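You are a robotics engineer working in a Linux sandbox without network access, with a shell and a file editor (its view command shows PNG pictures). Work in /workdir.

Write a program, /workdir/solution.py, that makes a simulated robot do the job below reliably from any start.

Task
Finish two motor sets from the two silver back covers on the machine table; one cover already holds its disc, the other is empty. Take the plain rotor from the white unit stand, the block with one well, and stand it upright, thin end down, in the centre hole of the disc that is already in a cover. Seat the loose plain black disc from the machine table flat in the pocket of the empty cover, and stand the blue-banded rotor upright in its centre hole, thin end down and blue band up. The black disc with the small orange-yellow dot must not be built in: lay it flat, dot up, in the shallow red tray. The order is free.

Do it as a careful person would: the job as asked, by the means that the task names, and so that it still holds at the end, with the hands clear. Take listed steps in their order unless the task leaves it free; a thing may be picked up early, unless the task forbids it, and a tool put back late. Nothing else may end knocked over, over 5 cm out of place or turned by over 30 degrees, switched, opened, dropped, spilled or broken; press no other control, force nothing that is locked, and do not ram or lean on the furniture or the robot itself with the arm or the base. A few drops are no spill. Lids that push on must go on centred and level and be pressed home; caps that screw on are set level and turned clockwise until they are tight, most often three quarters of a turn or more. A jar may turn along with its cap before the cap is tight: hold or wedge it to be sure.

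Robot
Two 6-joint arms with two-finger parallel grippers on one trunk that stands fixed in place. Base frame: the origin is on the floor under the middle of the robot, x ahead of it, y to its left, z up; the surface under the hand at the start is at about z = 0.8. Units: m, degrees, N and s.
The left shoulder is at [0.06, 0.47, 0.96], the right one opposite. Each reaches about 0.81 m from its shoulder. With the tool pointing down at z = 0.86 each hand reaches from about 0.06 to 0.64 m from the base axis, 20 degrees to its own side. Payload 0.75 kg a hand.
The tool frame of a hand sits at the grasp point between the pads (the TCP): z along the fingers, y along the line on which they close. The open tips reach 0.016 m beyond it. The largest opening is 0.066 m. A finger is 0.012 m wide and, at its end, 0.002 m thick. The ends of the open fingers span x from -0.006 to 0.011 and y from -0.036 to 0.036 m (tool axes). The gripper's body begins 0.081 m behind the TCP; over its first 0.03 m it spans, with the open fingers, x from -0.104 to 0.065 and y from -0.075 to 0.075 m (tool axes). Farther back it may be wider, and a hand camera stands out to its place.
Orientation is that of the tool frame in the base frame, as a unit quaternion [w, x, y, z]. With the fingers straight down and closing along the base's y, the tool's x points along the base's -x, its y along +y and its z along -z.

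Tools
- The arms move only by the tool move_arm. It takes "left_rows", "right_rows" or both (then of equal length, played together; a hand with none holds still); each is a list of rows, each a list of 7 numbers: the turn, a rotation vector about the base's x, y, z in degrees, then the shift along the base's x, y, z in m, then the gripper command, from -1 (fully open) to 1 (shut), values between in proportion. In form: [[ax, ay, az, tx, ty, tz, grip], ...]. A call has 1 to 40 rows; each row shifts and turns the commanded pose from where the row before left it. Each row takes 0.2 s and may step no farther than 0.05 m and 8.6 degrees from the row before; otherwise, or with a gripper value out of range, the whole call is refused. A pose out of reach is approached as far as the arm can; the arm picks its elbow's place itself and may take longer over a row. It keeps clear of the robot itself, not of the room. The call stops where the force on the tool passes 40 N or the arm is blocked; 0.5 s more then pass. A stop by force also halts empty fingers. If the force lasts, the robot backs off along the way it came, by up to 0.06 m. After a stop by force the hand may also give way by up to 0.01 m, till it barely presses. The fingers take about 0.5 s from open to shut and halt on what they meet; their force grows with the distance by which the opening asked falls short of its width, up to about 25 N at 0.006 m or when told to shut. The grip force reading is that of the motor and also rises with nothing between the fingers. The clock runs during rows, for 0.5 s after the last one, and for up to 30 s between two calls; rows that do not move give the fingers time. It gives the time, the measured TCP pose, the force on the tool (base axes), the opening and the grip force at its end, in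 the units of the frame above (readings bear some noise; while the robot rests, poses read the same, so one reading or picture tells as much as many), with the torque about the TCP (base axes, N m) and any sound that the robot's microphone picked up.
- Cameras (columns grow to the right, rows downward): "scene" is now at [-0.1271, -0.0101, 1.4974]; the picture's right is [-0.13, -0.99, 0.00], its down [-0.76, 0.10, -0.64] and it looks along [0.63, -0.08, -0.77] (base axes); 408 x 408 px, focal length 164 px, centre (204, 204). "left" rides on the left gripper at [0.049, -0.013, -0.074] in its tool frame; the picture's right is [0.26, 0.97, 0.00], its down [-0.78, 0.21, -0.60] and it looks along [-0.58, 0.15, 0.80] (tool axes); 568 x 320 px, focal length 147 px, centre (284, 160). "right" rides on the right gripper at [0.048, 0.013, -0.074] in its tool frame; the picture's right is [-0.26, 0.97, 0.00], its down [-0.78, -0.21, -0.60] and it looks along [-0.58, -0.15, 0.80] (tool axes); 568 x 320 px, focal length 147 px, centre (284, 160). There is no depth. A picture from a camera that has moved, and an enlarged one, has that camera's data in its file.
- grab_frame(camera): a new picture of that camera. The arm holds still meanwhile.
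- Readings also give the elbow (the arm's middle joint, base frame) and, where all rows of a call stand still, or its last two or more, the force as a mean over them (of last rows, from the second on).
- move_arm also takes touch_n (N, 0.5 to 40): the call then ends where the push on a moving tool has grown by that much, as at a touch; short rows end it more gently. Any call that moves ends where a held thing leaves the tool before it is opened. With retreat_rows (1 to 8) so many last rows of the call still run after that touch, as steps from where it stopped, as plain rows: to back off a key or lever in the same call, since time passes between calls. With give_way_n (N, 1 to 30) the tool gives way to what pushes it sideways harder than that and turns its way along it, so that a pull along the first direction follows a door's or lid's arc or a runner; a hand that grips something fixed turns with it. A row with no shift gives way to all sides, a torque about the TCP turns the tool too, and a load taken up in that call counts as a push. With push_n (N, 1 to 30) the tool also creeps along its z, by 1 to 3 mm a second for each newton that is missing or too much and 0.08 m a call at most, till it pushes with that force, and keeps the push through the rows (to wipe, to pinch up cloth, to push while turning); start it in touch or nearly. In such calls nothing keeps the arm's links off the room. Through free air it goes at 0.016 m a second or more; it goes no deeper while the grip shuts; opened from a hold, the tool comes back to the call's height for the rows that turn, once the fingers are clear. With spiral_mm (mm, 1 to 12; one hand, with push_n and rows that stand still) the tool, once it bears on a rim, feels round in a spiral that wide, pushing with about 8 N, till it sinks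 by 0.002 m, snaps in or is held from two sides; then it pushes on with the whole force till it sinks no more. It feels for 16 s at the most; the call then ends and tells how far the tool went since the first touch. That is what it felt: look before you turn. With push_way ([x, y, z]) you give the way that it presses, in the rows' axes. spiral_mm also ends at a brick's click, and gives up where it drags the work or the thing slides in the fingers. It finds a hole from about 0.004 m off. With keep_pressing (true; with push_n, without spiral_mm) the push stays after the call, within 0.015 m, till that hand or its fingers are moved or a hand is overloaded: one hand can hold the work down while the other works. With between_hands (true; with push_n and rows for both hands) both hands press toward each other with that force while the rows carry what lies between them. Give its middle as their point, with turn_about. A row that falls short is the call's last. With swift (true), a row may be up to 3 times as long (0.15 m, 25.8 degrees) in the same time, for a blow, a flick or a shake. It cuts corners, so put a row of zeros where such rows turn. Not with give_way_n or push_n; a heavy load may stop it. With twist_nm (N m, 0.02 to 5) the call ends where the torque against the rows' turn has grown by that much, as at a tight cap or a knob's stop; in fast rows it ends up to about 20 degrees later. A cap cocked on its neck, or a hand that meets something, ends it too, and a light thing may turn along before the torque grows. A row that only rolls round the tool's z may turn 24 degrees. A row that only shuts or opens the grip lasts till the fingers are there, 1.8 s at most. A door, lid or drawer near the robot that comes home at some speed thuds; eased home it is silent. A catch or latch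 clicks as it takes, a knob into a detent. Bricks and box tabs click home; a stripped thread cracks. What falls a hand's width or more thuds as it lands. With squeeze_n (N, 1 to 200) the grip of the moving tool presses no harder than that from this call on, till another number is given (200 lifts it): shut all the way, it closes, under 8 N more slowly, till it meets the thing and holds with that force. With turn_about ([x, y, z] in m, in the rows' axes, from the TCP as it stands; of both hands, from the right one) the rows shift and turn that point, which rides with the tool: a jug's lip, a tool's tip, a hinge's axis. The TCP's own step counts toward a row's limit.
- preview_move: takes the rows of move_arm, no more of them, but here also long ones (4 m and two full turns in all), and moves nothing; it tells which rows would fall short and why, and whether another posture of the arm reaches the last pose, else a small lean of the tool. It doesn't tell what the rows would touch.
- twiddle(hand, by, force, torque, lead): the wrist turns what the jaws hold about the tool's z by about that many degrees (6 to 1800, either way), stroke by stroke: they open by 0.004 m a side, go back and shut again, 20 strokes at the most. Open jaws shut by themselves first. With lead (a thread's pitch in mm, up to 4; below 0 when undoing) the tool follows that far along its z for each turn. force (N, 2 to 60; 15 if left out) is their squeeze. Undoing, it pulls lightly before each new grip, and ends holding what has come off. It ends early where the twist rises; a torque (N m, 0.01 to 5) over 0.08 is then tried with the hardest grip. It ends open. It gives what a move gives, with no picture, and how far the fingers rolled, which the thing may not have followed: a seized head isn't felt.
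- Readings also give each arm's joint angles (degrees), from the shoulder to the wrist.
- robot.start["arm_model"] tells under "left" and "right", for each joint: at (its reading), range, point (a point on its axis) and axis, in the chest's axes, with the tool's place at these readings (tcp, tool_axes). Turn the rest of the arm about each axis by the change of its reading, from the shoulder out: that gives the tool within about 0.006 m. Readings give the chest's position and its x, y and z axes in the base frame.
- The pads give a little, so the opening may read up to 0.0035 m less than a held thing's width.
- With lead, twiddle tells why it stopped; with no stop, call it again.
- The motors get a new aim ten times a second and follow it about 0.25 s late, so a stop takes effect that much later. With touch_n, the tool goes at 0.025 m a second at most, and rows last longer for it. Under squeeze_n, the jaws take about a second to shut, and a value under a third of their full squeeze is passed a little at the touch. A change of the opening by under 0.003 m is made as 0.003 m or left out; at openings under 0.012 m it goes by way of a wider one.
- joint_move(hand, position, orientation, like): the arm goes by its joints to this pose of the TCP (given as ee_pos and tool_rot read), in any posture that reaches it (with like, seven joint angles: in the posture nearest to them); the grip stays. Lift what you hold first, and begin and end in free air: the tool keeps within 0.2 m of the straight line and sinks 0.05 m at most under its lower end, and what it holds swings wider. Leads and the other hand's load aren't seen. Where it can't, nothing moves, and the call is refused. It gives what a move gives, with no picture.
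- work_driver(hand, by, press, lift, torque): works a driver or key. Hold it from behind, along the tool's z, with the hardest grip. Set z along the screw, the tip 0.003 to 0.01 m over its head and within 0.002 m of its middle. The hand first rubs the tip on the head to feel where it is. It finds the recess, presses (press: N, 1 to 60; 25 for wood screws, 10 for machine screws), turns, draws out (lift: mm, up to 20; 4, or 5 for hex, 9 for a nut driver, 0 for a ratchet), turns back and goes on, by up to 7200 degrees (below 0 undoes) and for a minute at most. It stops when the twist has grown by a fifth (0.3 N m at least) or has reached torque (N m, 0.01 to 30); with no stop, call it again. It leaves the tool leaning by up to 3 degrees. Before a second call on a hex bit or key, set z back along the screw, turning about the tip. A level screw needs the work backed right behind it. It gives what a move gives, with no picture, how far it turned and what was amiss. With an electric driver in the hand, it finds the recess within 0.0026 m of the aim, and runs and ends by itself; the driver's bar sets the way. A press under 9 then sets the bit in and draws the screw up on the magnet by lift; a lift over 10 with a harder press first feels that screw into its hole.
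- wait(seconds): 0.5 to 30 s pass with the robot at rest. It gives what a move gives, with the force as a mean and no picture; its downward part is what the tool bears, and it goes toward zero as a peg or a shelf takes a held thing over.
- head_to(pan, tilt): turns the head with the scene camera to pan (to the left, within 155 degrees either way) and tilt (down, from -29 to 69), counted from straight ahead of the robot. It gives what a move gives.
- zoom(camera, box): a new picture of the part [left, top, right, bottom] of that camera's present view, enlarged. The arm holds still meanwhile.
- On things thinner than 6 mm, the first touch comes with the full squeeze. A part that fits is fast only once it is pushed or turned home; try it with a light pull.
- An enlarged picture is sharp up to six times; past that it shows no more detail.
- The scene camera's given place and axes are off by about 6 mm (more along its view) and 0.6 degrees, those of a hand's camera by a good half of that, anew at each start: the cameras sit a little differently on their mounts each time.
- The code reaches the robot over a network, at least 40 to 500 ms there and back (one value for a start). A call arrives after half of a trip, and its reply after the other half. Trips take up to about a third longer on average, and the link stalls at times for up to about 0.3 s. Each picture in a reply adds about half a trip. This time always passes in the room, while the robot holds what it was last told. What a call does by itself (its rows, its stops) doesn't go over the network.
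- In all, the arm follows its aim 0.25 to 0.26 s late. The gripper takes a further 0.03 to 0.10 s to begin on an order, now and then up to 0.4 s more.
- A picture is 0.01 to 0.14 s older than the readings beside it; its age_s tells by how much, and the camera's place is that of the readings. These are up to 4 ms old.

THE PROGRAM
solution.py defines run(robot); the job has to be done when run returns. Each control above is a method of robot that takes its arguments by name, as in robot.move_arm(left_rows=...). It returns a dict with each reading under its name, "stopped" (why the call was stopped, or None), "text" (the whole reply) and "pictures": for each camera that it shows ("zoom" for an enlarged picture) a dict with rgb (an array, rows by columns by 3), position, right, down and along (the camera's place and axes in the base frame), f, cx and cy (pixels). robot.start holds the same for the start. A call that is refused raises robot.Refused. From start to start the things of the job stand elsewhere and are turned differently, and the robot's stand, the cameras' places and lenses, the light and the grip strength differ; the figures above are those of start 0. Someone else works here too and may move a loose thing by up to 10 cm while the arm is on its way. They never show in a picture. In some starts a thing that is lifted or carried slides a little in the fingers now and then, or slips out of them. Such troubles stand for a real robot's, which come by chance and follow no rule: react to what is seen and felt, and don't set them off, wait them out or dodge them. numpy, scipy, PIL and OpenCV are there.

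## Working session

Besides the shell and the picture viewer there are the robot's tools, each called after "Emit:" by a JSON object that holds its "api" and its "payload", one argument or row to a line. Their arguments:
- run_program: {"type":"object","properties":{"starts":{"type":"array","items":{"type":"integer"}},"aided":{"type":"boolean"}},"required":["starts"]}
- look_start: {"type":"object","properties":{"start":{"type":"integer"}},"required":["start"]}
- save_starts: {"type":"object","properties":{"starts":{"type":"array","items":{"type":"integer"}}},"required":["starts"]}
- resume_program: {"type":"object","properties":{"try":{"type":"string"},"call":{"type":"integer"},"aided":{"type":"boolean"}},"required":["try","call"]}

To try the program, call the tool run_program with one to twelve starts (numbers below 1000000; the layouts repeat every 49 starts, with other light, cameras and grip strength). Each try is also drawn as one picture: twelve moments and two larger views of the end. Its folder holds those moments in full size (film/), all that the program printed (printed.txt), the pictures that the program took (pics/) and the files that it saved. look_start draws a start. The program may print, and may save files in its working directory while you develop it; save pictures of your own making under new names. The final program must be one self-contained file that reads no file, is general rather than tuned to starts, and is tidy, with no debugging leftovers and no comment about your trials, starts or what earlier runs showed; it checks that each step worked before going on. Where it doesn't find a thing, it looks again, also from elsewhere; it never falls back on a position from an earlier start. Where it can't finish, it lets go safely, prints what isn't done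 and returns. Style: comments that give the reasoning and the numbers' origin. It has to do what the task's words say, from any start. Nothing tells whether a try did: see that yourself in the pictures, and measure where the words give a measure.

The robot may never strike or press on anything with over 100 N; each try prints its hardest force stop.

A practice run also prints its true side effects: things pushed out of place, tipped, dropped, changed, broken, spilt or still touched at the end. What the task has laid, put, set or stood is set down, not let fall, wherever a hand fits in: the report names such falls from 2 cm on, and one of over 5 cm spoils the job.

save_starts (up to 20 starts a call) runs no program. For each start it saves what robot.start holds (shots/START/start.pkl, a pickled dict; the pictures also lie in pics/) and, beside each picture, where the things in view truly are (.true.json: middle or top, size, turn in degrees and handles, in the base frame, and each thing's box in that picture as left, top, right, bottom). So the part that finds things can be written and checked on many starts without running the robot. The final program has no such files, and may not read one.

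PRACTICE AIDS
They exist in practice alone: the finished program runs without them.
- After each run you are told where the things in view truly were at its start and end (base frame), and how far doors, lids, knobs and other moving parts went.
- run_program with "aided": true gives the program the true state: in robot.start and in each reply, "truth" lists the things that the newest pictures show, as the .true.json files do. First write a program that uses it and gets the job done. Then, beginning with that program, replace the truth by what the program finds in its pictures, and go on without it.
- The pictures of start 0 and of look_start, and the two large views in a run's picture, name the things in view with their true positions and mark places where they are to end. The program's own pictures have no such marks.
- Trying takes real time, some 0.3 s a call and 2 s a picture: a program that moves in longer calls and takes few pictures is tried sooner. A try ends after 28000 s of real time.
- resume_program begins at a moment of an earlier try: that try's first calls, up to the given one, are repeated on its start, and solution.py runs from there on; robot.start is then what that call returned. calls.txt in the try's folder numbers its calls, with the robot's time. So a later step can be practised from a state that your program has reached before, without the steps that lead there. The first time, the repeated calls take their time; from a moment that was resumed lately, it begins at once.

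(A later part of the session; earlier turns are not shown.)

```bash
cd /workdir; cat > lay.py <<'E'
import json,glob,pickle,numpy as np
for s in range(40):
    T={}
    for c in ['scene','left','right']:
        for t in json.load(open(f'shots/{s}/pics/000_{c}.true.json'))['things']:
            p=tuple(t.get('centre',t.get('top')))
            T[(t['name'],p)]=t
    d=pickle.load(open(f'shots/{s}/start.pkl','rb'))
    print(s,d['left_ee_pos'],d['right_ee_pos'],d['chest position'],d['head pan, tilt'], d['pictures']['scene']['f'],d['pictures']['left']['f'])
    print('   ',' | '.join(f"{n[:10]} {p[0]:.3f},{p[1]:.3f},{p[2]:.3f} y{t.get('yaw',0):.0f} t{t.get('tilt',0)}" for (n,p),t in sorted(T.items()) if n not in('inertia disc bore','back cover pocket','press power switch','counter reset button')))
E
python3 lay.py
```

```text
0 [0.334, 0.1176, 1.044] [0.3202, -0.1511, 1.0402] [0.0002, 0.0001, 0.9601] [-7.2, 50.2] 163.8 147.1
    back cover 0.415,0.230,0.812 y-90 t0 | back cover 0.466,-0.138,0.812 y-83 t0 | blue bande 0.455,-0.253,0.820 y-90 t90 | green rack 0.595,0.010,0.811 y-90 t0 | inertia di 0.358,-0.090,0.804 y-128 t0 | inertia di 0.415,0.230,0.817 y-90 t0 | red emerge 0.615,0.195,0.858 y0 t0 | red reject 0.658,-0.267,0.803 y90 t0 | rotor 0.477,0.065,0.912 y-90 t0 | test disc 0.353,0.067,0.806 y76 t0 | white unit 0.477,0.065,0.834 y-90 t0
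1 [0.3691, 0.6587, 0.9957] [0.3943, -0.2994, 1.0586] [-0.0, -0.0001, 0.96] [-11.2, 56.3] 175.1 147.1
    arbor pres 0.666,-0.545,1.228 y0 t0 | arbor pres 0.660,-0.500,1.123 y0 t0 | back cover 0.461,-0.100,0.812 y175 t0 | bench scal 0.410,-0.500,0.809 y-90 t0 | bench scal 0.324,-0.555,0.819 y0 t0 | blue bande 0.455,-0.302,0.820 y-90 t90 | green rack 0.595,-0.040,0.811 y-90 t0 | inertia di 0.308,-0.147,0.804 y114 t0 | red reject 0.742,-0.263,0.803 y2 t0 | rotor 0.477,0.015,0.912 y-90 t0 | test disc 0.323,0.053,0.806 y171 t0 | top drawer 0.436,0.576,0.637 y0 t0 | white unit 0.477,0.015,0.834 y-90 t0
2 [0.3696, 0.6597, 1.0248] [0.3389, -0.2455, 1.0451] [-0.0, -0.0001, 0.9599] [-16.7, 48.7] 160.7 147.1
    back cover 0.493,-0.156,0.812 y-43 t0 | bench scal 0.460,-0.500,0.809 y-90 t0 | bench scal 0.374,-0.555,0.819 y0 t0 | blue bande 0.505,-0.303,0.820 y-90 t90 | green rack 0.645,-0.040,0.811 y-90 t0 | inertia di 0.361,-0.124,0.804 y-177 t0 | red reject 0.760,-0.339,0.803 y-2 t0 | rotor 0.527,0.015,0.912 y-90 t0 | test disc 0.386,0.077,0.806 y-63 t0 | top drawer 0.486,0.576,0.637 y0 t0 | white unit 0.527,0.015,0.834 y-90 t0
3 [0.3825, 0.6396, 1.0421] [0.3987, -0.3432, 1.0463] [-0.0001, 0.0001, 0.9601] [-13.0, 54.3] 167.3 147.1
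    arbor pres 0.666,-0.545,1.228 y0 t0 | arbor pres 0.660,-0.500,1.123 y0 t0 | back cover 0.446,-0.104,0.812 y-76 t0 | bench scal 0.410,-0.500,0.809 y-90 t0 | bench scal 0.324,-0.555,0.819 y0 t0 | blue bande 0.455,-0.302,0.820 y-90 t90 | inertia di 0.307,-0.188,0.804 y151 t0 | red reject 0.646,-0.343,0.803 y179 t0 | red reject 0.646,-0.343,0.815 y179 t0 | rotor 0.477,0.015,0.912 y-90 t0 | test disc 0.305,0.024,0.806 y13 t0 | top drawer 0.436,0.576,0.637 y0 t0 | white unit 0.477,0.015,0.834 y-90 t0
4 [0.3657, 0.6648, 0.9969] [0.3011, -0.1869, 1.0942] [0.0, -0.0001, 0.9599] [3.0, 48.2] 169.4 147.1
    back butto 0.572,0.400,0.839 y0 t0 | back cover 0.479,-0.053,0.812 y2 t0 | bench scal 0.410,-0.450,0.809 y-90 t0 | bench scal 0.324,-0.505,0.819 y0 t0 | blue bande 0.455,-0.253,0.820 y-90 t90 | index butt 0.572,0.450,0.839 y0 t0 | inertia di 0.341,-0.171,0.804 y126 t0 | press butt 0.572,0.350,0.839 y0 t0 | red reject 0.709,-0.223,0.803 y-33 t0 | rotor 0.477,0.065,0.912 y-90 t0 | test disc 0.337,-0.071,0.806 y155 t0 | top drawer 0.436,0.626,0.637 y0 t0 | white unit 0.477,0.065,0.834 y-90 t0
5 [0.3863, 0.631, 1.0339] [0.2915, -0.2004, 1.1259] [-0.0001, -0.0001, 0.9598] [-12.0, 45.1] 191.1 147.1
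    back cover 0.520,-0.155,0.812 y86 t0 | blue bande 0.505,-0.302,0.820 y-90 t90 | inertia di 0.352,-0.256,0.804 y-44 t0 | red reject 0.720,-0.264,0.803 y16 t0 | rotor 0.527,0.015,0.912 y-90 t0 | test disc 0.419,-0.114,0.806 y-130 t0 | top drawer 0.486,0.576,0.637 y0 t0 | white unit 0.527,0.015,0.834 y-90 t0
6 [0.3509, 0.6866, 0.9959] [0.3137, -0.1646, 1.085] [-0.0001, 0.0002, 0.9601] [2.0, 52.0] 183.4 147.1
    back cover 0.453,-0.163,0.812 y16 t0 | bench scal 0.410,-0.450,0.809 y-90 t0 | bench scal 0.324,-0.505,0.819 y0 t0 | blue bande 0.455,-0.252,0.820 y-90 t90 | green rack 0.595,0.010,0.811 y-90 t0 | inertia di 0.330,-0.059,0.804 y14 t0 | red reject 0.687,-0.192,0.803 y2 t0 | rotor 0.477,0.065,0.912 y-90 t0 | test disc 0.328,0.056,0.806 y-58 t0 | top drawer 0.436,0.626,0.637 y0 t0 | white unit 0.477,0.065,0.834 y-90 t0
7 [0.349, 0.6894, 1.0009] [0.3541, -0.2227, 1.0547] [-0.0, 0.0, 0.96] [2.2, 51.3] 184.1 147.1
    arbor pres 0.710,-0.450,1.123 y0 t0 | back butto 0.622,0.400,0.839 y0 t0 | back cover 0.519,-0.060,0.812 y-170 t0 | bench scal 0.460,-0.450,0.809 y-90 t0 | bench scal 0.374,-0.505,0.819 y0 t0 | blue bande 0.505,-0.253,0.820 y-90 t90 | inertia di 0.364,-0.126,0.804 y-146 t0 | red reject 0.713,-0.247,0.803 y118 t0 | red reject 0.713,-0.247,0.815 y118 t0 | rotor 0.527,0.065,0.912 y-90 t0 | test disc 0.395,0.140,0.806 y78 t0 | top drawer 0.486,0.626,0.637 y0 t0 | white unit 0.527,0.065,0.834 y-90 t0
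8 [0.3634, 0.6713, 1.0523] [0.3733, -0.1883, 1.0087] [-0.0001, -0.0001, 0.9601] [2.8, 54.3] 203.9 147.1
    arbor pres 0.660,-0.450,1.123 y0 t0 | back cover 0.469,-0.136,0.812 y-129 t0 | bench scal 0.410,-0.450,0.809 y-90 t0 | bench scal 0.324,-0.505,0.819 y0 t0 | blue bande 0.455,-0.253,0.820 y-90 t90 | green rack 0.595,0.010,0.811 y-90 t0 | inertia di 0.346,-0.162,0.804 y164 t0 | red reject 0.643,-0.229,0.803 y86 t0 | red reject 0.643,-0.229,0.815 y86 t0 | rotor 0.477,0.065,0.912 y-90 t0 | test disc 0.306,0.079,0.806 y-42 t0 | top drawer 0.436,0.626,0.637 y0 t0 | white unit 0.477,0.065,0.834 y-90 t0
9 [0.3656, 0.6672, 1.0373] [0.3584, -0.2154, 1.009] [0.0, -0.0001, 0.96] [3.1, 55.8] 201.4 147.1
    arbor pres 0.660,-0.450,1.123 y0 t0 | back cover 0.442,-0.096,0.812 y-80 t0 | bench scal 0.410,-0.450,0.809 y-90 t0 | bench scal 0.324,-0.505,0.819 y0 t0 | blue bande 0.455,-0.253,0.820 y-90 t90 | green rack 0.595,0.010,0.811 y-90 t0 | inertia di 0.308,-0.199,0.804 y55 t0 | red reject 0.732,-0.225,0.803 y103 t0 | red reject 0.732,-0.225,0.815 y103 t0 | rotor 0.477,0.065,0.912 y-90 t0 | test disc 0.333,0.060,0.806 y46 t0 | top drawer 0.436,0.626,0.637 y0 t0 | white unit 0.477,0.065,0.834 y-90 t0
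10 [0.3625, 0.6711, 1.0155] [0.297, -0.1927, 1.128] [0.0002, -0.0001, 0.96] [-3.2, 43.8] 189.1 147.1
    arbor pres 0.660,-0.450,1.123 y0 t0 | back butto 0.572,0.400,0.839 y0 t0 | back cover 0.431,-0.133,0.812 y111 t0 | bench scal 0.410,-0.450,0.809 y-90 t0 | bench scal 0.324,-0.505,0.819 y0 t0 | blue bande 0.455,-0.253,0.820 y-90 t90 | index butt 0.572,0.450,0.839 y0 t0 | inertia di 0.310,-0.106,0.804 y155 t0 | red reject 0.714,-0.270,0.803 y-179 t0 | rotor 0.477,0.065,0.912 y-90 t0 | test disc 0.317,0.021,0.806 y-120 t0 | top drawer 0.436,0.626,0.637 y0 t0 | white unit 0.477,0.065,0.834 y-90 t0
11 [0.3661, 0.6635, 0.9936] [0.3113, -0.1691, 1.0494] [-0.0001, 0.0001, 0.9599] [4.1, 50.1] 173.9 147.1
    back butto 0.622,0.400,0.839 y0 t0 | back cover 0.507,-0.063,0.812 y-8 t0 | bench scal 0.460,-0.450,0.809 y-90 t0 | bench scal 0.374,-0.505,0.819 y0 t0 | blue bande 0.505,-0.253,0.820 y-90 t90 | green rack 0.645,0.010,0.811 y-90 t0 | inertia di 0.364,-0.255,0.804 y-164 t0 | red reject 0.726,-0.263,0.803 y45 t0 | rotor 0.527,0.065,0.912 y-90 t0 | test disc 0.348,0.087,0.806 y-95 t0 | top drawer 0.486,0.626,0.637 y0 t0 | white unit 0.527,0.065,0.834 y-90 t0
12 [0.3574, 0.6781, 1.0009] [0.3509, -0.2278, 1.0335] [-0.0, 0.0002, 0.96] [4.4, 49.6] 154.1 147.1
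    arbor pres 0.660,-0.450,1.123 y0 t0 | back cover 0.471,-0.060,0.812 y-42 t0 | bench scal 0.410,-0.450,0.809 y-90 t0 | bench scal 0.324,-0.505,0.819 y0 t0 | blue bande 0.455,-0.253,0.820 y-90 t90 | green rack 0.595,0.010,0.811 y-90 t0 | inertia di 0.328,-0.134,0.804 y-45 t0 | red reject 0.693,-0.219,0.803 y-161 t0 | red reject 0.693,-0.219,0.815 y-161 t0 | rotor 0.477,0.065,0.912 y-90 t0 | test disc 0.322,0.027,0.806 y73 t0 | top drawer 0.436,0.626,0.637 y0 t0 | white unit 0.477,0.065,0.834 y-90 t0
13 [0.3827, 0.6348, 0.9953] [0.376, -0.3344, 1.0379] [-0.0003, -0.0001, 0.9598] [3.8, 44.8] 168.8 147.1
    arbor pres 0.666,-0.545,1.228 y0 t0 | arbor pres 0.660,-0.500,1.123 y0 t0 | back cover 0.450,-0.129,0.812 y100 t0 | bench scal 0.410,-0.500,0.809 y-90 t0 | bench scal 0.324,-0.555,0.819 y0 t0 | blue bande 0.455,-0.302,0.820 y-90 t90 | inertia di 0.323,-0.206,0.804 y-137 t0 | red reject 0.721,-0.269,0.803 y-12 t0 | red reject 0.721,-0.269,0.815 y-12 t0 | rotor 0.477,0.015,0.912 y-90 t0 | test disc 0.333,-0.070,0.806 y-96 t0 | top drawer 0.436,0.576,0.637 y0 t0 | white unit 0.477,0.015,0.834 y-90 t0
14 [0.3699, 0.6605, 1.0386] [0.4453, -0.3257, 1.0297] [0.0001, -0.0002, 0.9599] [2.2, 45.8] 201.7 147.1
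    arbor pres 0.666,-0.495,1.228 y0 t0 | arbor pres 0.660,-0.450,1.123 y0 t0 | back cover 0.445,-0.162,0.812 y146 t0 | bench scal 0.410,-0.450,0.809 y-90 t0 | bench scal 0.324,-0.505,0.819 y0 t0 | blue bande 0.455,-0.253,0.820 y-90 t90 | gauge meas 0.345,-0.668,0.842 y0 t0 | inertia di 0.309,-0.205,0.804 y123 t0 | red reject 0.689,-0.277,0.803 y-8 t0 | red reject 0.689,-0.277,0.815 y-8 t0 | rotor 0.477,0.065,0.912 y-90 t0 | test disc 0.358,0.120,0.806 y-174 t0 | top drawer 0.436,0.626,0.637 y0 t0
15 [0.3333, 0.7089, 1.0157] [0.3646, -0.2046, 1.0091] [-0.0, -0.0, 0.96] [3.2, 47.0] 152.5 147.1
    arbor pres 0.660,-0.400,1.123 y0 t0 | back cover 0.454,-0.085,0.812 y-110 t0 | bench scal 0.410,-0.400,0.809 y-90 t0 | bench scal 0.324,-0.455,0.819 y0 t0 | blue bande 0.455,-0.202,0.820 y-90 t90 | index butt 0.572,0.500,0.839 y0 t0 | inertia di 0.335,-0.048,0.804 y46 t0 | red reject 0.681,-0.198,0.803 y18 t0 | red reject 0.681,-0.198,0.815 y18 t0 | rotor 0.477,0.115,0.912 y-90 t0 | test disc 0.332,0.083,0.806 y-123 t0 | top drawer 0.436,0.676,0.637 y0 t0 | white unit 0.477,0.115,0.834 y-90 t0
16 [0.3392, 0.7013, 0.9949] [0.3605, -0.2115, 1.0377] [-0.0001, -0.0, 0.96] [7.1, 59.4] 160.6 147.1
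    arbor pres 0.660,-0.400,1.123 y0 t0 | back butto 0.572,0.450,0.839 y0 t0 | back cover 0.435,-0.078,0.812 y10 t0 | bench scal 0.410,-0.400,0.809 y-90 t0 | bench scal 0.324,-0.455,0.819 y0 t0 | blue bande 0.455,-0.202,0.820 y-90 t90 | inertia di 0.304,-0.148,0.804 y-123 t0 | red reject 0.712,-0.182,0.803 y92 t0 | red reject 0.712,-0.182,0.815 y92 t0 | rotor 0.477,0.115,0.912 y-90 t0 | test disc 0.320,0.173,0.806 y-69 t0 | top drawer 0.436,0.676,0.637 y0 t0 | white unit 0.477,0.115,0.834 y-90 t0
17 [0.3635, 0.6709, 1.042] [0.3699, -0.194, 1.0087] [0.0, 0.0001, 0.9599] [0.7, 50.7] 191.0 147.1
    arbor pres 0.660,-0.450,1.123 y0 t0 | back cover 0.466,-0.154,0.812 y108 t0 | bench scal 0.410,-0.450,0.809 y-90 t0 | bench scal 0.324,-0.505,0.819 y0 t0 | blue bande 0.455,-0.252,0.820 y-90 t90 | green rack 0.595,0.010,0.811 y-90 t0 | inertia di 0.315,-0.169,0.804 y-174 t0 | red reject 0.709,-0.255,0.803 y159 t0 | red reject 0.709,-0.255,0.815 y159 t0 | rotor 0.477,0.065,0.912 y-90 t0 | test disc 0.339,0.125,0.806 y-109 t0 | top drawer 0.436,0.626,0.637 y0 t0 | white unit 0.477,0.065,0.834 y-90 t0
18 [0.3536, 0.6843, 1.029] [0.2966, -0.1939, 1.0914] [0.0001, -0.0001, 0.9601] [-3.1, 45.6] 154.0 147.1
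    back butto 0.622,0.400,0.839 y0 t0 | back cover 0.495,-0.075,0.812 y22 t0 | bench scal 0.460,-0.450,0.809 y-90 t0 | bench scal 0.374,-0.505,0.819 y0 t0 | blue bande 0.505,-0.252,0.820 y-90 t90 | inertia di 0.350,-0.110,0.804 y96 t0 | red reject 0.698,-0.262,0.803 y-19 t0 | rotor 0.527,0.065,0.912 y-90 t0 | test disc 0.399,0.072,0.806 y-80 t0 | top drawer 0.486,0.626,0.637 y0 t0 | white unit 0.527,0.065,0.834 y-90 t0
19 [0.3477, 0.6909, 0.9952] [0.3225, -0.146, 1.0596] [-0.0, -0.0003, 0.9599] [0.6, 56.4] 191.2 147.1
    arbor pres 0.660,-0.400,1.123 y0 t0 | back cover 0.453,-0.107,0.812 y-95 t0 | bench scal 0.410,-0.400,0.809 y-90 t0 | bench scal 0.324,-0.455,0.819 y0 t0 | blue bande 0.455,-0.202,0.820 y-90 t90 | green rack 0.595,0.060,0.811 y-90 t0 | inertia di 0.318,-0.086,0.804 y130 t0 | red reject 0.646,-0.223,0.803 y82 t0 | red reject 0.646,-0.223,0.815 y82 t0 | rotor 0.477,0.115,0.912 y-90 t0 | test disc 0.428,-0.018,0.806 y81 t0 | top drawer 0.436,0.676,0.637 y0 t0 | white unit 0.477,0.115,0.834 y-90 t0
20 [0.346, 0.6936, 1.0238] [0.3125, -0.1656, 1.0671] [-0.0001, 0.0001, 0.96] [-3.0, 51.3] 206.0 147.1
    back butto 0.572,0.400,0.839 y0 t0 | back cover 0.477,-0.085,0.812 y-14 t0 | bench scal 0.410,-0.450,0.809 y-90 t0 | bench scal 0.324,-0.505,0.819 y0 t0 | blue bande 0.455,-0.253,0.820 y-90 t90 | green rack 0.595,0.010,0.811 y-90 t0 | index butt 0.572,0.450,0.839 y0 t0 | inertia di 0.315,-0.074,0.804 y95 t0 | red reject 0.701,-0.228,0.803 y139 t0 | rotor 0.477,0.065,0.912 y-90 t0 | test disc 0.361,0.119,0.806 y-10 t0 | top drawer 0.436,0.626,0.637 y0 t0 | white unit 0.477,0.065,0.834 y-90 t0
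21 [0.3459, 0.0753, 1.0077] [0.3917, -0.2446, 1.009] [0.0001, 0.0001, 0.9602] [-3.8, 55.0] 195.7 147.1
    back cover 0.415,0.180,0.812 y-90 t0 | back cover 0.471,-0.170,0.812 y136 t0 | bench scal 0.410,-0.500,0.809 y-90 t0 | blue bande 0.455,-0.302,0.820 y-90 t90 | inertia di 0.320,-0.130,0.804 y166 t0 | inertia di 0.415,0.180,0.817 y-90 t0 | red emerge 0.615,0.145,0.858 y0 t0 | red reject 0.654,-0.297,0.803 y76 t0 | rotor 0.477,0.015,0.912 y-90 t0 | test disc 0.299,0.077,0.806 y-110 t0 | white unit 0.477,0.015,0.834 y-90 t0
22 [0.3678, 0.6615, 0.9928] [0.4061, -0.2809, 1.054] [0.0002, -0.0001, 0.9601] [2.1, 38.8] 165.4 147.1
    arbor pres 0.716,-0.495,1.228 y0 t0 | arbor pres 0.710,-0.450,1.123 y0 t0 | back butto 0.622,0.400,0.839 y0 t0 | back cover 0.505,-0.141,0.812 y83 t0 | bench scal 0.460,-0.450,0.809 y-90 t0 | bench scal 0.374,-0.505,0.819 y0 t0 | blue bande 0.505,-0.252,0.820 y-90 t90 | inertia di 0.366,-0.190,0.804 y-171 t0 | red reject 0.733,-0.230,0.803 y61 t0 | red reject 0.733,-0.230,0.815 y61 t0 | rotor 0.527,0.065,0.912 y-90 t0 | test disc 0.375,-0.034,0.806 y27 t0 | top drawer 0.486,0.626,0.637 y0 t0
23 [0.4273, 0.7575, 1.0013] [0.316, -0.1598, 1.0829] [-0.0, -0.0001, 0.96] [-2.9, 44.3] 209.4 147.1
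    back butto 0.572,0.450,0.839 y0 t0 | back cover 0.448,-0.009,0.812 y143 t0 | bench scal 0.410,-0.400,0.809 y-90 t0 | bench scal 0.324,-0.455,0.819 y0 t0 | blue bande 0.455,-0.202,0.820 y-90 t90 | index butt 0.572,0.500,0.839 y0 t0 | inertia di 0.336,-0.114,0.804 y-107 t0 | press butt 0.572,0.400,0.839 y0 t0 | red reject 0.703,-0.223,0.803 y-13 t0 | rotor 0.477,0.115,0.912 y-90 t0 | test disc 0.309,-0.023,0.806 y-133 t0 | top drawer 0.436,0.676,0.637 y0 t0 | white unit 0.477,0.115,0.834 y-90 t0
24 [0.3649, 0.668, 1.0339] [0.3611, -0.2873, 1.0501] [-0.0002, 0.0001, 0.96] [-10.4, 51.4] 177.2 147.1
    arbor pres 0.666,-0.495,1.228 y0 t0 | arbor pres 0.660,-0.450,1.123 y0 t0 | back cover 0.484,-0.176,0.812 y-91 t0 | bench scal 0.410,-0.450,0.809 y-90 t0 | bench scal 0.324,-0.505,0.819 y0 t0 | blue bande 0.455,-0.252,0.820 y-90 t90 | gauge meas 0.345,-0.668,0.842 y0 t0 | inertia di 0.372,-0.163,0.804 y57 t0 | red reject 0.718,-0.242,0.803 y31 t0 | red reject 0.718,-0.242,0.815 y31 t0 | rotor 0.477,0.065,0.912 y-90 t0 | test disc 0.318,0.074,0.806 y-28 t0 | top drawer 0.436,0.626,0.637 y0 t0
25 [0.3367, 0.1101, 1.0493] [0.2987, -0.1903, 1.1344] [0.0001, 0.0, 0.96] [1.2, 49.4] 208.0 147.1
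    back cover 0.415,0.230,0.812 y-90 t0 | back cover 0.438,-0.088,0.812 y101 t0 | blue bande 0.455,-0.252,0.820 y-90 t90 | green rack 0.595,0.010,0.811 y-90 t0 | inertia di 0.329,-0.090,0.804 y-19 t0 | inertia di 0.415,0.230,0.817 y-90 t0 | red emerge 0.615,0.195,0.858 y0 t0 | red reject 0.678,-0.213,0.803 y6 t0 | rotor 0.477,0.065,0.912 y-90 t0 | test disc 0.320,0.029,0.806 y-113 t0 | white unit 0.477,0.065,0.834 y-90 t0
26 [0.3306, 0.1282, 1.0077] [0.3155, -0.1602, 1.0858] [0.0001, -0.0, 0.96] [2.9, 53.3] 164.0 147.1
    back cover 0.415,0.230,0.812 y-90 t0 | back cover 0.472,-0.067,0.812 y-18 t0 | blue bande 0.455,-0.252,0.820 y-90 t90 | green rack 0.595,0.010,0.811 y-90 t0 | inertia di 0.325,-0.144,0.804 y115 t0 | inertia di 0.415,0.230,0.817 y-90 t0 | red emerge 0.615,0.195,0.858 y0 t0 | red reject 0.712,-0.230,0.803 y16 t0 | rotor 0.477,0.065,0.912 y-90 t0 | test disc 0.323,0.097,0.806 y42 t0 | white unit 0.477,0.065,0.834 y-90 t0
27 [0.3385, 0.1046, 1.0374] [0.3646, -0.205, 1.0294] [-0.0, -0.0, 0.9602] [-8.2, 56.2] 211.4 147.1
    back cover 0.415,0.230,0.812 y-90 t0 | back cover 0.450,-0.138,0.812 y-56 t0 | bench scal 0.410,-0.450,0.809 y-90 t0 | blue bande 0.455,-0.252,0.820 y-90 t90 | inertia di 0.332,-0.169,0.804 y161 t0 | inertia di 0.415,0.230,0.817 y-90 t0 | red emerge 0.615,0.195,0.858 y0 t0 | red reject 0.610,-0.210,0.803 y-90 t0 | red reject 0.610,-0.210,0.815 y-90 t0 | rotor 0.477,0.065,0.912 y-90 t0 | test disc 0.361,0.048,0.806 y-136 t0 | white unit 0.477,0.065,0.834 y-90 t0
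28 [0.333, 0.71, 1.03] [0.3332, -0.1201, 1.0547] [0.0001, -0.0001, 0.9601] [3.5, 46.3] 162.8 147.1
    back butto 0.622,0.450,0.839 y0 t0 | back cover 0.489,-0.047,0.812 y-98 t0 | bench scal 0.460,-0.400,0.809 y-90 t0 | bench scal 0.374,-0.455,0.819 y0 t0 | blue bande 0.505,-0.203,0.820 y-90 t90 | green rack 0.645,0.060,0.811 y-90 t0 | inertia di 0.390,-0.111,0.804 y40 t0 | red reject 0.719,-0.176,0.803 y-65 t0 | rotor 0.527,0.115,0.912 y-90 t0 | test disc 0.412,0.151,0.806 y-179 t0 | top drawer 0.486,0.676,0.637 y0 t0 | white unit 0.527,0.115,0.834 y-90 t0
29 [0.3839, 0.6359, 1.0345] [0.3277, -0.2602, 1.1038] [-0.0001, -0.0, 0.96] [-2.5, 41.7] 202.7 147.1
    arbor pres 0.660,-0.500,1.123 y0 t0 | back butto 0.572,0.350,0.839 y0 t0 | back cover 0.454,-0.147,0.812 y68 t0 | bench scal 0.410,-0.500,0.809 y-90 t0 | bench scal 0.324,-0.555,0.819 y0 t0 | blue bande 0.455,-0.303,0.820 y-90 t90 | index butt 0.572,0.400,0.839 y0 t0 | inertia di 0.331,-0.178,0.804 y62 t0 | red reject 0.643,-0.284,0.803 y87 t0 | rotor 0.477,0.015,0.912 y-90 t0 | test disc 0.310,-0.069,0.806 y-56 t0 | top drawer 0.436,0.576,0.637 y0 t0 | white unit 0.477,0.015,0.834 y-90 t0
30 [0.3701, 0.6598, 1.0267] [0.4191, -0.2693, 1.035] [-0.0, 0.0001, 0.9599] [-4.8, 52.1] 156.7 147.1
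    arbor pres 0.666,-0.495,1.228 y0 t0 | arbor pres 0.660,-0.450,1.123 y0 t0 | back cover 0.453,-0.146,0.812 y78 t0 | bench scal 0.410,-0.450,0.809 y-90 t0 | bench scal 0.324,-0.505,0.819 y0 t0 | blue bande 0.455,-0.253,0.820 y-90 t90 | inertia di 0.335,-0.147,0.804 y109 t0 | red reject 0.689,-0.280,0.803 y-161 t0 | red reject 0.689,-0.280,0.815 y-161 t0 | rotor 0.477,0.065,0.912 y-90 t0 | test disc 0.441,-0.047,0.806 y12 t0 | top drawer 0.436,0.626,0.637 y0 t0 | white unit 0.477,0.065,0.834 y-90 t0
31 [0.3682, 0.6627, 1.0234] [0.3606, -0.2127, 1.0632] [-0.0001, 0.0001, 0.96] [6.1, 40.7] 174.5 147.1
    arbor pres 0.660,-0.450,1.123 y0 t0 | back butto 0.572,0.400,0.839 y0 t0 | back cover 0.476,-0.158,0.812 y-88 t0 | bench scal 0.410,-0.450,0.809 y-90 t0 | bench scal 0.324,-0.505,0.819 y0 t0 | blue bande 0.455,-0.253,0.820 y-90 t90 | green rack 0.595,0.010,0.811 y-90 t0 | inertia di 0.330,-0.213,0.804 y174 t0 | red reject 0.679,-0.245,0.803 y-117 t0 | rotor 0.477,0.065,0.912 y-90 t0 | test disc 0.340,0.119,0.806 y-151 t0 | top drawer 0.436,0.626,0.637 y0 t0 | white unit 0.477,0.065,0.834 y-90 t0
32 [0.3684, 0.6607, 0.9943] [0.3746, -0.2811, 1.0715] [-0.0002, 0.0001, 0.9601] [1.3, 58.6] 181.3 147.1
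    arbor pres 0.666,-0.495,1.228 y0 t0 | arbor pres 0.660,-0.450,1.123 y0 t0 | back cover 0.437,-0.078,0.812 y83 t0 | bench scal 0.410,-0.450,0.809 y-90 t0 | bench scal 0.324,-0.505,0.819 y0 t0 | blue bande 0.455,-0.252,0.820 y-90 t90 | inertia di 0.326,-0.228,0.804 y-167 t0 | red reject 0.637,-0.264,0.803 y-174 t0 | red reject 0.637,-0.264,0.815 y-174 t0 | rotor 0.477,0.065,0.912 y-90 t0 | test disc 0.306,0.088,0.806 y53 t0 | top drawer 0.436,0.626,0.637 y0 t0 | white unit 0.477,0.065,0.834 y-90 t0
33 [0.3586, 0.6756, 0.9939] [0.3151, -0.1618, 1.0541] [0.0002, 0.0, 0.9602] [3.8, 43.8] 191.9 147.1
    back cover 0.481,-0.069,0.812 y-91 t0 | bench scal 0.410,-0.450,0.809 y-90 t0 | bench scal 0.324,-0.505,0.819 y0 t0 | blue bande 0.455,-0.253,0.820 y-90 t90 | green rack 0.595,0.010,0.811 y-90 t0 | inertia di 0.372,-0.125,0.804 y173 t0 | red reject 0.665,-0.219,0.803 y-115 t0 | red reject 0.665,-0.219,0.815 y-115 t0 | rotor 0.477,0.065,0.912 y-90 t0 | test disc 0.343,-0.030,0.806 y-41 t0 | top drawer 0.436,0.626,0.637 y0 t0 | white unit 0.477,0.065,0.834 y-90 t0
34 [0.3306, 0.7128, 1.0256] [0.2687, -0.1097, 1.0685] [0.0, 0.0, 0.96] [-3.1, 52.1] 191.4 147.1
    back cover 0.442,-0.028,0.812 y154 t0 | bench scal 0.410,-0.400,0.809 y-90 t0 | bench scal 0.324,-0.455,0.819 y0 t0 | blue bande 0.455,-0.203,0.820 y-90 t90 | green rack 0.595,0.060,0.811 y-90 t0 | inertia di 0.298,-0.075,0.804 y8 t0 | red reject 0.660,-0.220,0.803 y-6 t0 | rotor 0.477,0.115,0.912 y-90 t0 | test disc 0.336,0.149,0.806 y-34 t0 | top drawer 0.436,0.676,0.637 y0 t0 | white unit 0.477,0.115,0.834 y-90 t0
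35 [0.3686, 0.664, 1.0545] [0.3547, -0.2209, 1.0629] [0.0001, -0.0002, 0.96] [-9.1, 49.8] 207.3 147.1
    arbor pres 0.710,-0.450,1.123 y0 t0 | back cover 0.509,-0.152,0.812 y-28 t0 | bench scal 0.460,-0.450,0.809 y-90 t0 | bench scal 0.374,-0.505,0.819 y0 t0 | blue bande 0.505,-0.252,0.820 y-90 t90 | green rack 0.645,0.010,0.811 y-90 t0 | inertia di 0.360,-0.203,0.804 y-26 t0 | red reject 0.700,-0.251,0.803 y-64 t0 | red reject 0.700,-0.251,0.815 y-64 t0 | rotor 0.527,0.065,0.912 y-90 t0 | test disc 0.381,0.045,0.806 y53 t0 | top drawer 0.486,0.626,0.637 y0 t0 | white unit 0.527,0.065,0.834 y-90 t0
36 [0.391, 0.6181, 0.9955] [0.3618, -0.3367, 1.0663] [0.0, -0.0002, 0.9599] [-4.1, 43.8] 173.0 147.1
    arbor pres 0.666,-0.545,1.228 y0 t0 | arbor pres 0.660,-0.500,1.123 y0 t0 | back cover 0.431,-0.178,0.812 y140 t0 | bench scal 0.410,-0.500,0.809 y-90 t0 | bench scal 0.324,-0.555,0.819 y0 t0 | blue bande 0.455,-0.302,0.820 y-90 t90 | inertia di 0.303,-0.297,0.804 y-127 t0 | red reject 0.690,-0.286,0.803 y29 t0 | red reject 0.690,-0.286,0.815 y29 t0 | rotor 0.477,0.015,0.912 y-90 t0 | test disc 0.297,0.025,0.806 y21 t0 | top drawer 0.436,0.576,0.637 y0 t0 | white unit 0.477,0.015,0.834 y-90 t0
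37 [0.3594, 0.6736, 0.9957] [0.2862, -0.2091, 1.1279] [0.0, 0.0001, 0.9602] [-6.2, 51.6] 179.7 147.1
    back cover 0.444,-0.065,0.812 y62 t0 | bench scal 0.410,-0.450,0.809 y-90 t0 | bench scal 0.324,-0.505,0.819 y0 t0 | blue bande 0.455,-0.253,0.820 y-90 t90 | index butt 0.572,0.450,0.839 y0 t0 | inertia di 0.303,-0.165,0.804 y-52 t0 | red reject 0.665,-0.206,0.803 y-11 t0 | rotor 0.477,0.065,0.912 y-90 t0 | test disc 0.303,0.049,0.806 y-127 t0 | top drawer 0.436,0.626,0.637 y0 t0 | white unit 0.477,0.065,0.834 y-90 t0
38 [0.3653, 0.6666, 1.0225] [0.4374, -0.3216, 1.051] [0.0002, -0.0, 0.96] [-6.5, 49.7] 197.6 147.1
    arbor pres 0.666,-0.495,1.228 y0 t0 | arbor pres 0.660,-0.450,1.123 y0 t0 | back cover 0.465,-0.066,0.812 y173 t0 | bench scal 0.410,-0.450,0.809 y-90 t0 | bench scal 0.324,-0.505,0.819 y0 t0 | blue bande 0.455,-0.252,0.820 y-90 t90 | gauge meas 0.345,-0.668,0.842 y0 t0 | inertia di 0.342,-0.170,0.804 y-3 t0 | red reject 0.748,-0.252,0.803 y75 t0 | red reject 0.748,-0.252,0.815 y75 t0 | rotor 0.477,0.065,0.912 y-90 t0 | test disc 0.303,-0.013,0.806 y156 t0 | top drawer 0.436,0.626,0.637 y0 t0
39 [0.3693, 0.6613, 1.0335] [0.304, -0.1812, 1.1067] [0.0, -0.0, 0.96] [-1.4, 53.2] 172.7 147.1
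    arbor pres 0.660,-0.450,1.123 y0 t0 | back cover 0.444,-0.059,0.812 y-34 t0 | bench scal 0.410,-0.450,0.809 y-90 t0 | bench scal 0.324,-0.505,0.819 y0 t0 | blue bande 0.455,-0.252,0.820 y-90 t90 | inertia di 0.299,-0.198,0.804 y6 t0 | red reject 0.699,-0.242,0.803 y153 t0 | rotor 0.477,0.065,0.912 y-90 t0 | test disc 0.339,-0.018,0.806 y-81 t0 | top drawer 0.436,0.626,0.637 y0 t0 | white unit 0.477,0.065,0.834 y-90 t0
```

```bash
cd /workdir; python3 -c "
from PIL import Image
ims=[Image.open(f'shots/0/pics/000_{c}.png').convert('RGB') for c in ['left','right']]
W=Image.new('RGB',(568*2,320*4))
for i,im in enumerate(ims): W.paste(im.resize((1136,640),Image.LANCZOS),(0,640*i))
W.save('/tmp/a.png')
Image.open('shots/0/pics/000_scene.png').resize((1224,1224),Image.LANCZOS).save('/tmp/b.png')
"
```

```text
(no output)
```

View /tmp/a.png

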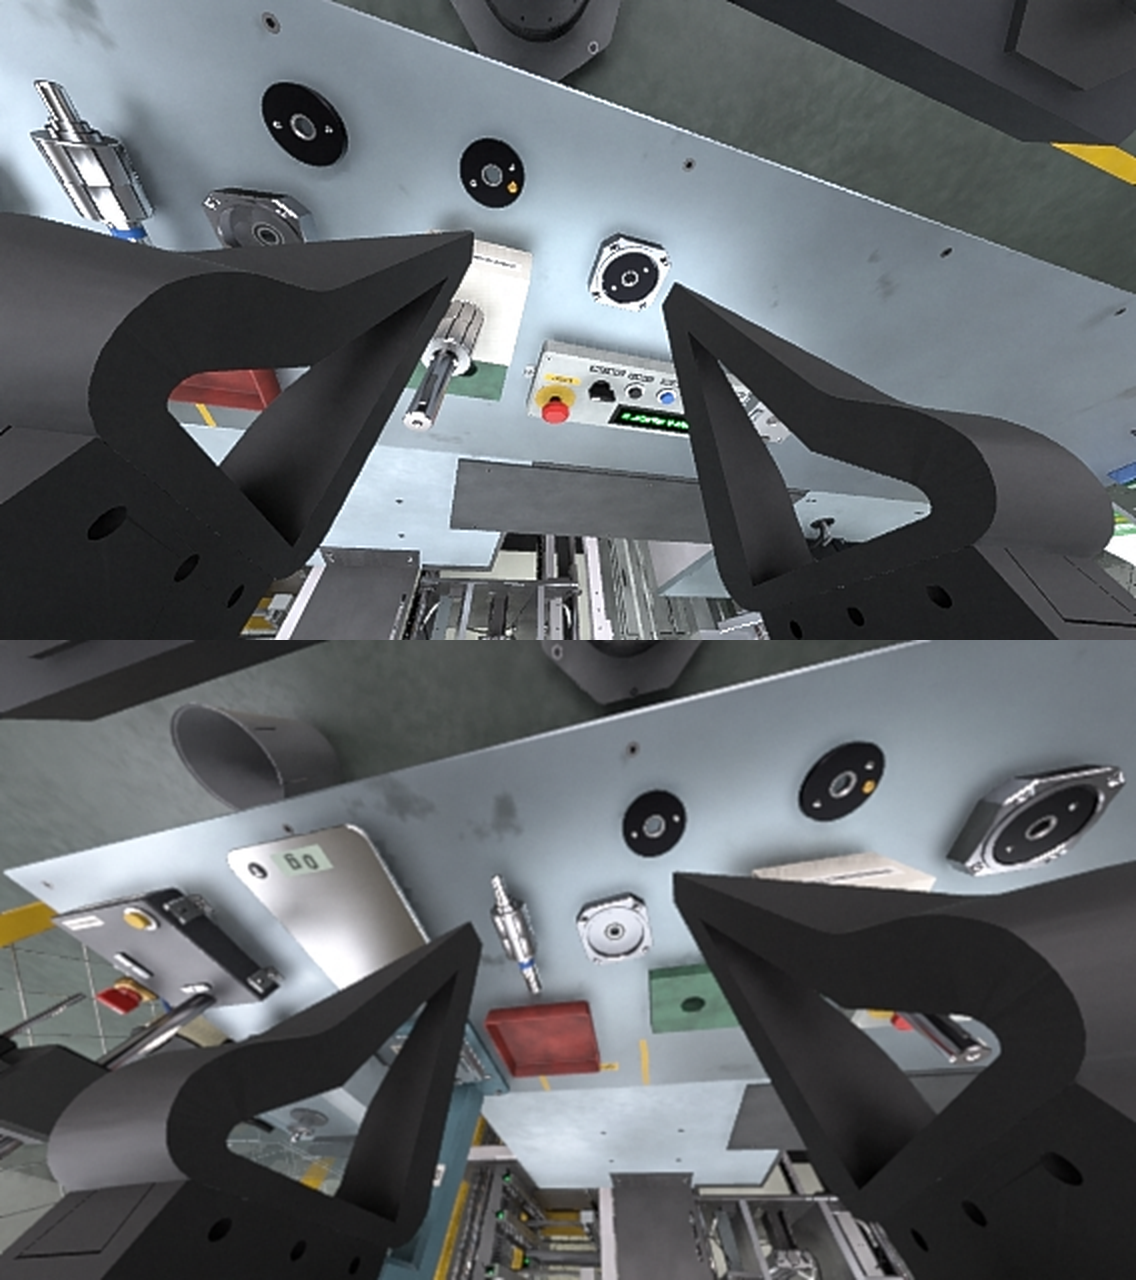

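View /tmp/b.png

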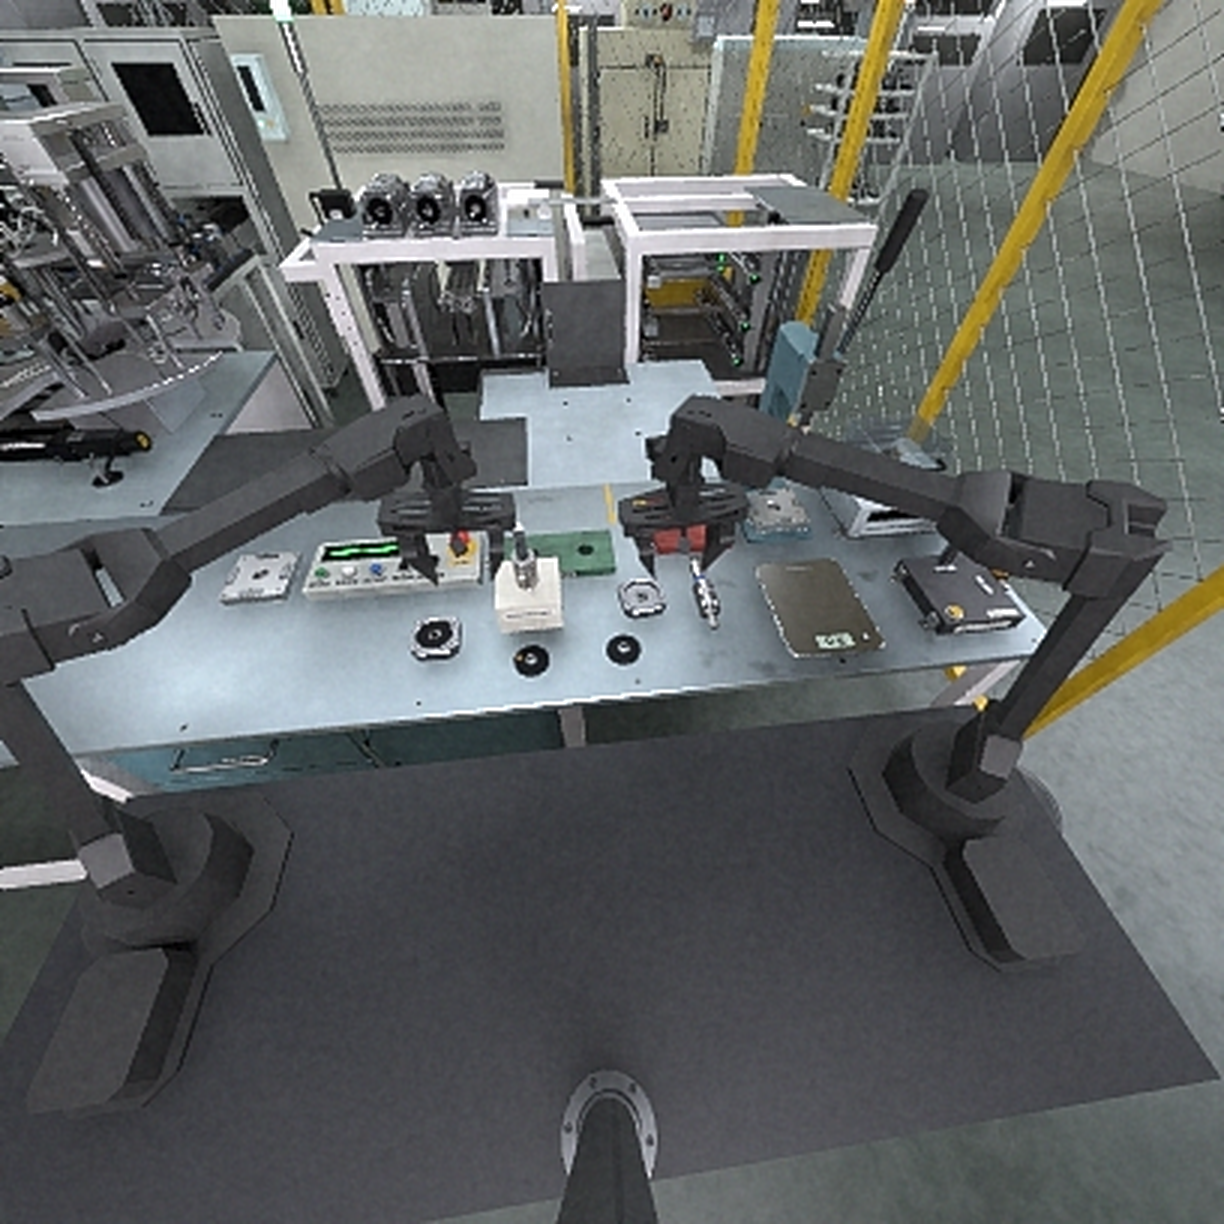

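```bash
mkdir -p /workdir/dev; cd /workdir; cat > solution.py <<'E'
import numpy as np, time, os, pickle
from scipy.spatial.transform import Rotation as Rot
def proj(p,X):
    d=np.array(X)-p['position']; z=d@p['along']
    return p['cx']+p['f']*(d@p['right'])/z, p['cy']+p['f']*(d@p['down'])/z
def run(robot):
    print(os.getcwd(), os.listdir('.'))
    print([a for a in dir(robot) if not a.startswith('_')])
    s=robot.start
    print(s.get('truth'))
    t=time.time()
    sc=s['pictures']['scene']
    for X in [(0.455,-0.253,0.82),(0.477,0.065,0.9),(0.415,0.23,0.82),(0.466,-0.138,0.82)]:
        u,v=proj(sc,X)
        r=robot.zoom(camera='scene',box=[int(u-34),int(v-34),int(u+34),int(v+34)])
        print(time.time()-t, r['text'], {k:{a:(b.shape if a=='rgb' else b) for a,b in p.items()} for k,p in r['pictures'].items()})
    # right hand toward the blue rotor
    rows=[[0,0,0,0.1/4,-0.1/4,-0.12/4,-1]]*4
    print(robot.preview_move(right_rows=rows))
    r=robot.move_arm(right_rows=rows)
    print(time.time()-t, r['text'], {k:{a:(b.shape if a=='rgb' else b) for a,b in p.items()} for k,p in r['pictures'].items()})
    print(list(r.keys()))
    r=robot.grab_frame(camera='right')
    print(time.time()-t, r['text'])
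    p=r['pictures']['right']
    u,v=proj(p,(0.455,-0.253,0.82))
    for w in (90,45):
        r=robot.zoom(camera='right',box=[int(u-w),int(v-w),int(u+w),int(v+w)])
        print(time.time()-t, {k:{a:(b.shape if a=='rgb' else b) for a,b in p.items()} for k,p in r['pictures'].items()})
    r=robot.zoom(camera='right',box=[0,0,568,320])
    print(time.time()-t, {k:{a:(b.shape if a=='rgb' else b) for a,b in p.items()} for k,p in r['pictures'].items()})
    r=robot.zoom(camera='right',box=[200.5,100,360,190.3])
    print(time.time()-t, {k:{a:(b.shape if a=='rgb' else b) for a,b in p.items()} for k,p in r['pictures'].items()})
    r=robot.wait(seconds=0.5)
    print(time.time()-t, r['text'])
E
```

```text
(no output)
```

Emit:
{"api": "run_program", "payload": {
  "starts": [0],
  "aided": true
}}

```text
start 0: the program ran to its end; ended at 7 s after 12 calls; force stops 0; side effects: none; picture: runs/003_start0/film.png
truly, at the start (base frame, m): rotor middle [0.477, 0.065, 0.912], turned -90.0 degrees; inertia disc bore top [0.415, 0.23, 0.798], turned -102.0 degrees; inertia disc middle [0.358, -0.09, 0.804], turned -128.0 degrees; back cover pocket top [0.466, -0.138, 0.813], turned -85.0 degrees; blue banded rotor middle [0.455, -0.253, 0.82], turned -90.0 degrees; inertia disc bore top [0.358, -0.09, 0.785], turned 55.0 degrees; test disc middle [0.353, 0.067, 0.806], turned 76.0 degrees; red reject tray top [0.658, -0.267, 0.803], turned 90.0 degrees; white unit stand middle [0.477, 0.065, 0.834], turned -90.0 degrees; inertia disc middle [0.415, 0.23, 0.817], turned -90.0 degrees; back cover middle [0.415, 0.23, 0.812], turned -90.0 degrees; back cover middle [0.466, -0.138, 0.812], turned -83.0 degrees; press power switch middle [0.576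, 0.25, 0.844], turned to 90.0 degrees (shut 0.0, open 90.0); red emergency stop middle [0.615, 0.195, 0.858], slid to 0.0 (shut 0.0, open 0.008); counter reset button middle [0.572, 0.3, 0.839], slid to -0.0 (shut 0.0, open 0.004); green rack middle [0.595, 0.01, 0.811], turned -90.0 degrees
truly, at the end (base frame, m): rotor middle [0.477, 0.065, 0.912], turned -90.0 degrees; inertia disc bore top [0.415, 0.23, 0.798], turned -102.0 degrees; inertia disc middle [0.358, -0.09, 0.804], turned -128.0 degrees; back cover pocket top [0.466, -0.138, 0.813], turned -85.0 degrees; blue banded rotor middle [0.455, -0.253, 0.82], turned -90.0 degrees; inertia disc bore top [0.358, -0.09, 0.785], turned 55.0 degrees; test disc middle [0.353, 0.067, 0.806], turned 76.0 degrees; red reject tray top [0.658, -0.267, 0.803], turned 90.0 degrees; back cover middle [0.466, -0.138, 0.812], turned -83.0 degrees; bench scale middle [0.41, -0.45, 0.809], turned -90.0 degrees; white unit stand middle [0.477, 0.065, 0.834], turned -90.0 degrees; inertia disc middle [0.415, 0.23, 0.817], turned -90.0 degrees; red reject tray middle [0.658, -0.267, 0.815], turned 90.0 degrees; back cover middle [0.415, 0.23, 0.812], turned -90.0 degrees; bench scale tare button middle [0.324, -0.505, 0.819], slid to -0.0 (shut 0.0, open 0.002); green rack middle [0.595, 0.01, 0.811], turned -90.0 degrees
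truly, parts that move: press power switch turns from 0 (shut) to 90 (open) degrees: 90 at the start, 90 to 90 on the way, 90 at the end; red emergency stop slides from 0 (shut) to 8 (open) mm: 0 at the start, 0 to 0 on the way, 0 at the end; counter reset button slides from 0 (shut) to 4 (open) mm: -0 at the start, -0 to -0 on the way, -0 at the end; bench scale tare button slides from 0 (shut) to 2 (open) mm: -0 at the start, -0 to -0 on the way, -0 at the end
 0.0, 1.0]]
head pan, tilt: [-7.2, 50.2] {}
['stopped', 'text', 'clock', 'left_ee_pos', 'left_tool_rot', 'left_ft_force', 'left_wrist_torque', 'left_gripper_width', 'left_gripper_force', 'left_joint angles', 'left_elbow', 'right_ee_pos', 'right_tool_rot', 'right_ft_force', 'right_wrist_torque', 'right_gripper_width', 'right_gripper_force', 'right_joint angles', 'right_elbow', "right joints allow a turn about the tool's z of", 'chest position', 'chest axes', 'head pan, tilt', 'truth', 'pictures']
4.094105243682861 taken
4.699187994003296 {'zoom': {'position': array([ 0.3696, -0.237 ,  0.9997]), 'right': array([0.2548, 0.967 , 0.0035]), 'down': array([ 0.7753, -0.2065,  0.5968]), 'along': array([ 0.5779, -0.1493, -0.8024]), 'f': 261.5, 'cx': 276.9, 'cy': 211.6, 'age_s': 0.018, 'rgb': (320, 568, 3)}}
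5.310463905334473 {'zoom': {'position': array([ 0.3695, -0.237 ,  0.9996]), 'right': array([0.2548, 0.967 , 0.0033]), 'down': array([ 0.7755, -0.2064,  0.5967]), 'along': array([ 0.5777, -0.1495, -0.8025]), 'f': 523.0, 'cx': 269.8, 'cy': 263.1, 'age_s': 0.028, 'rgb': (320, 568, 3)}}
5.898076057434082 {'zoom': {'position': array([ 0.3695, -0.237 ,  0.9995]), 'right': array([0.2549, 0.967 , 0.0031]), 'down': array([ 0.7756, -0.2064,  0.5965]), 'along': array([ 0.5775, -0.1496, -0.8026]), 'f': 147.1, 'cx': 284.0, 'cy': 160.0, 'age_s': 0.014, 'rgb': (320, 568, 3)}}
6.398988246917725 {'zoom': {'position': array([ 0.3695, -0.2371,  0.9994]), 'right': array([0.2549, 0.967 , 0.003 ]), 'down': array([ 0.7757, -0.2064,  0.5964]), 'along': array([ 0.5773, -0.1497, -0.8027]), 'f': 521.2, 'cx': 297.3, 'cy': 212.6, 'age_s': 0.037, 'rgb': (320, 568, 3)}}
7.21504545211792 clock: 6.7
left_ee_pos: [0.334, 0.1176, 1.0437]
left_tool_rot: [-0.004, 0.001, 1.0, 0.005]
left_ft_force: [1.3, -1.0, 1.0]
left_mean force: [1.14, -1.44, 1.54]
left_wrist_torque: [0.19, 0.17, 0.01]
left_gripper_width: 0.066
left_gripper_force: 0.1
left_joint angles: [52.1, 18.0, 0.0, 68.8, 0.1, 93.9, 51.9]
left_elbow: [0.1519, 0.352, 1.2272]
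right_ee_pos: [0.4181, -0.2497, 0.9249]
right_tool_rot: [0.0, -0.001, 1.0, 0.002]
right_ft_force: [-0.8, 0.4, 4.7]
right_mean force: [-0.29, 0.51, 5.47]
right_wrist_torque: [-0.23, 0.26, -0.02]
right_gripper_width: 0.066
right_gripper_force: 0.0
right_joint angles: [31.5, 16.1, 0.0, 94.9, 0.2, 69.1, 31.3]
right_elbow: [0.18, -0.3971, 1.2318]
chest position: [0.0002, 0.0001, 0.9601]
chest axes: [[1.0, 0.0, 0.0], [0.0, 1.0, 0.0], [0.0, 0.0, 1.0]]
head pan, tilt: [-7.2, 50.2]
```

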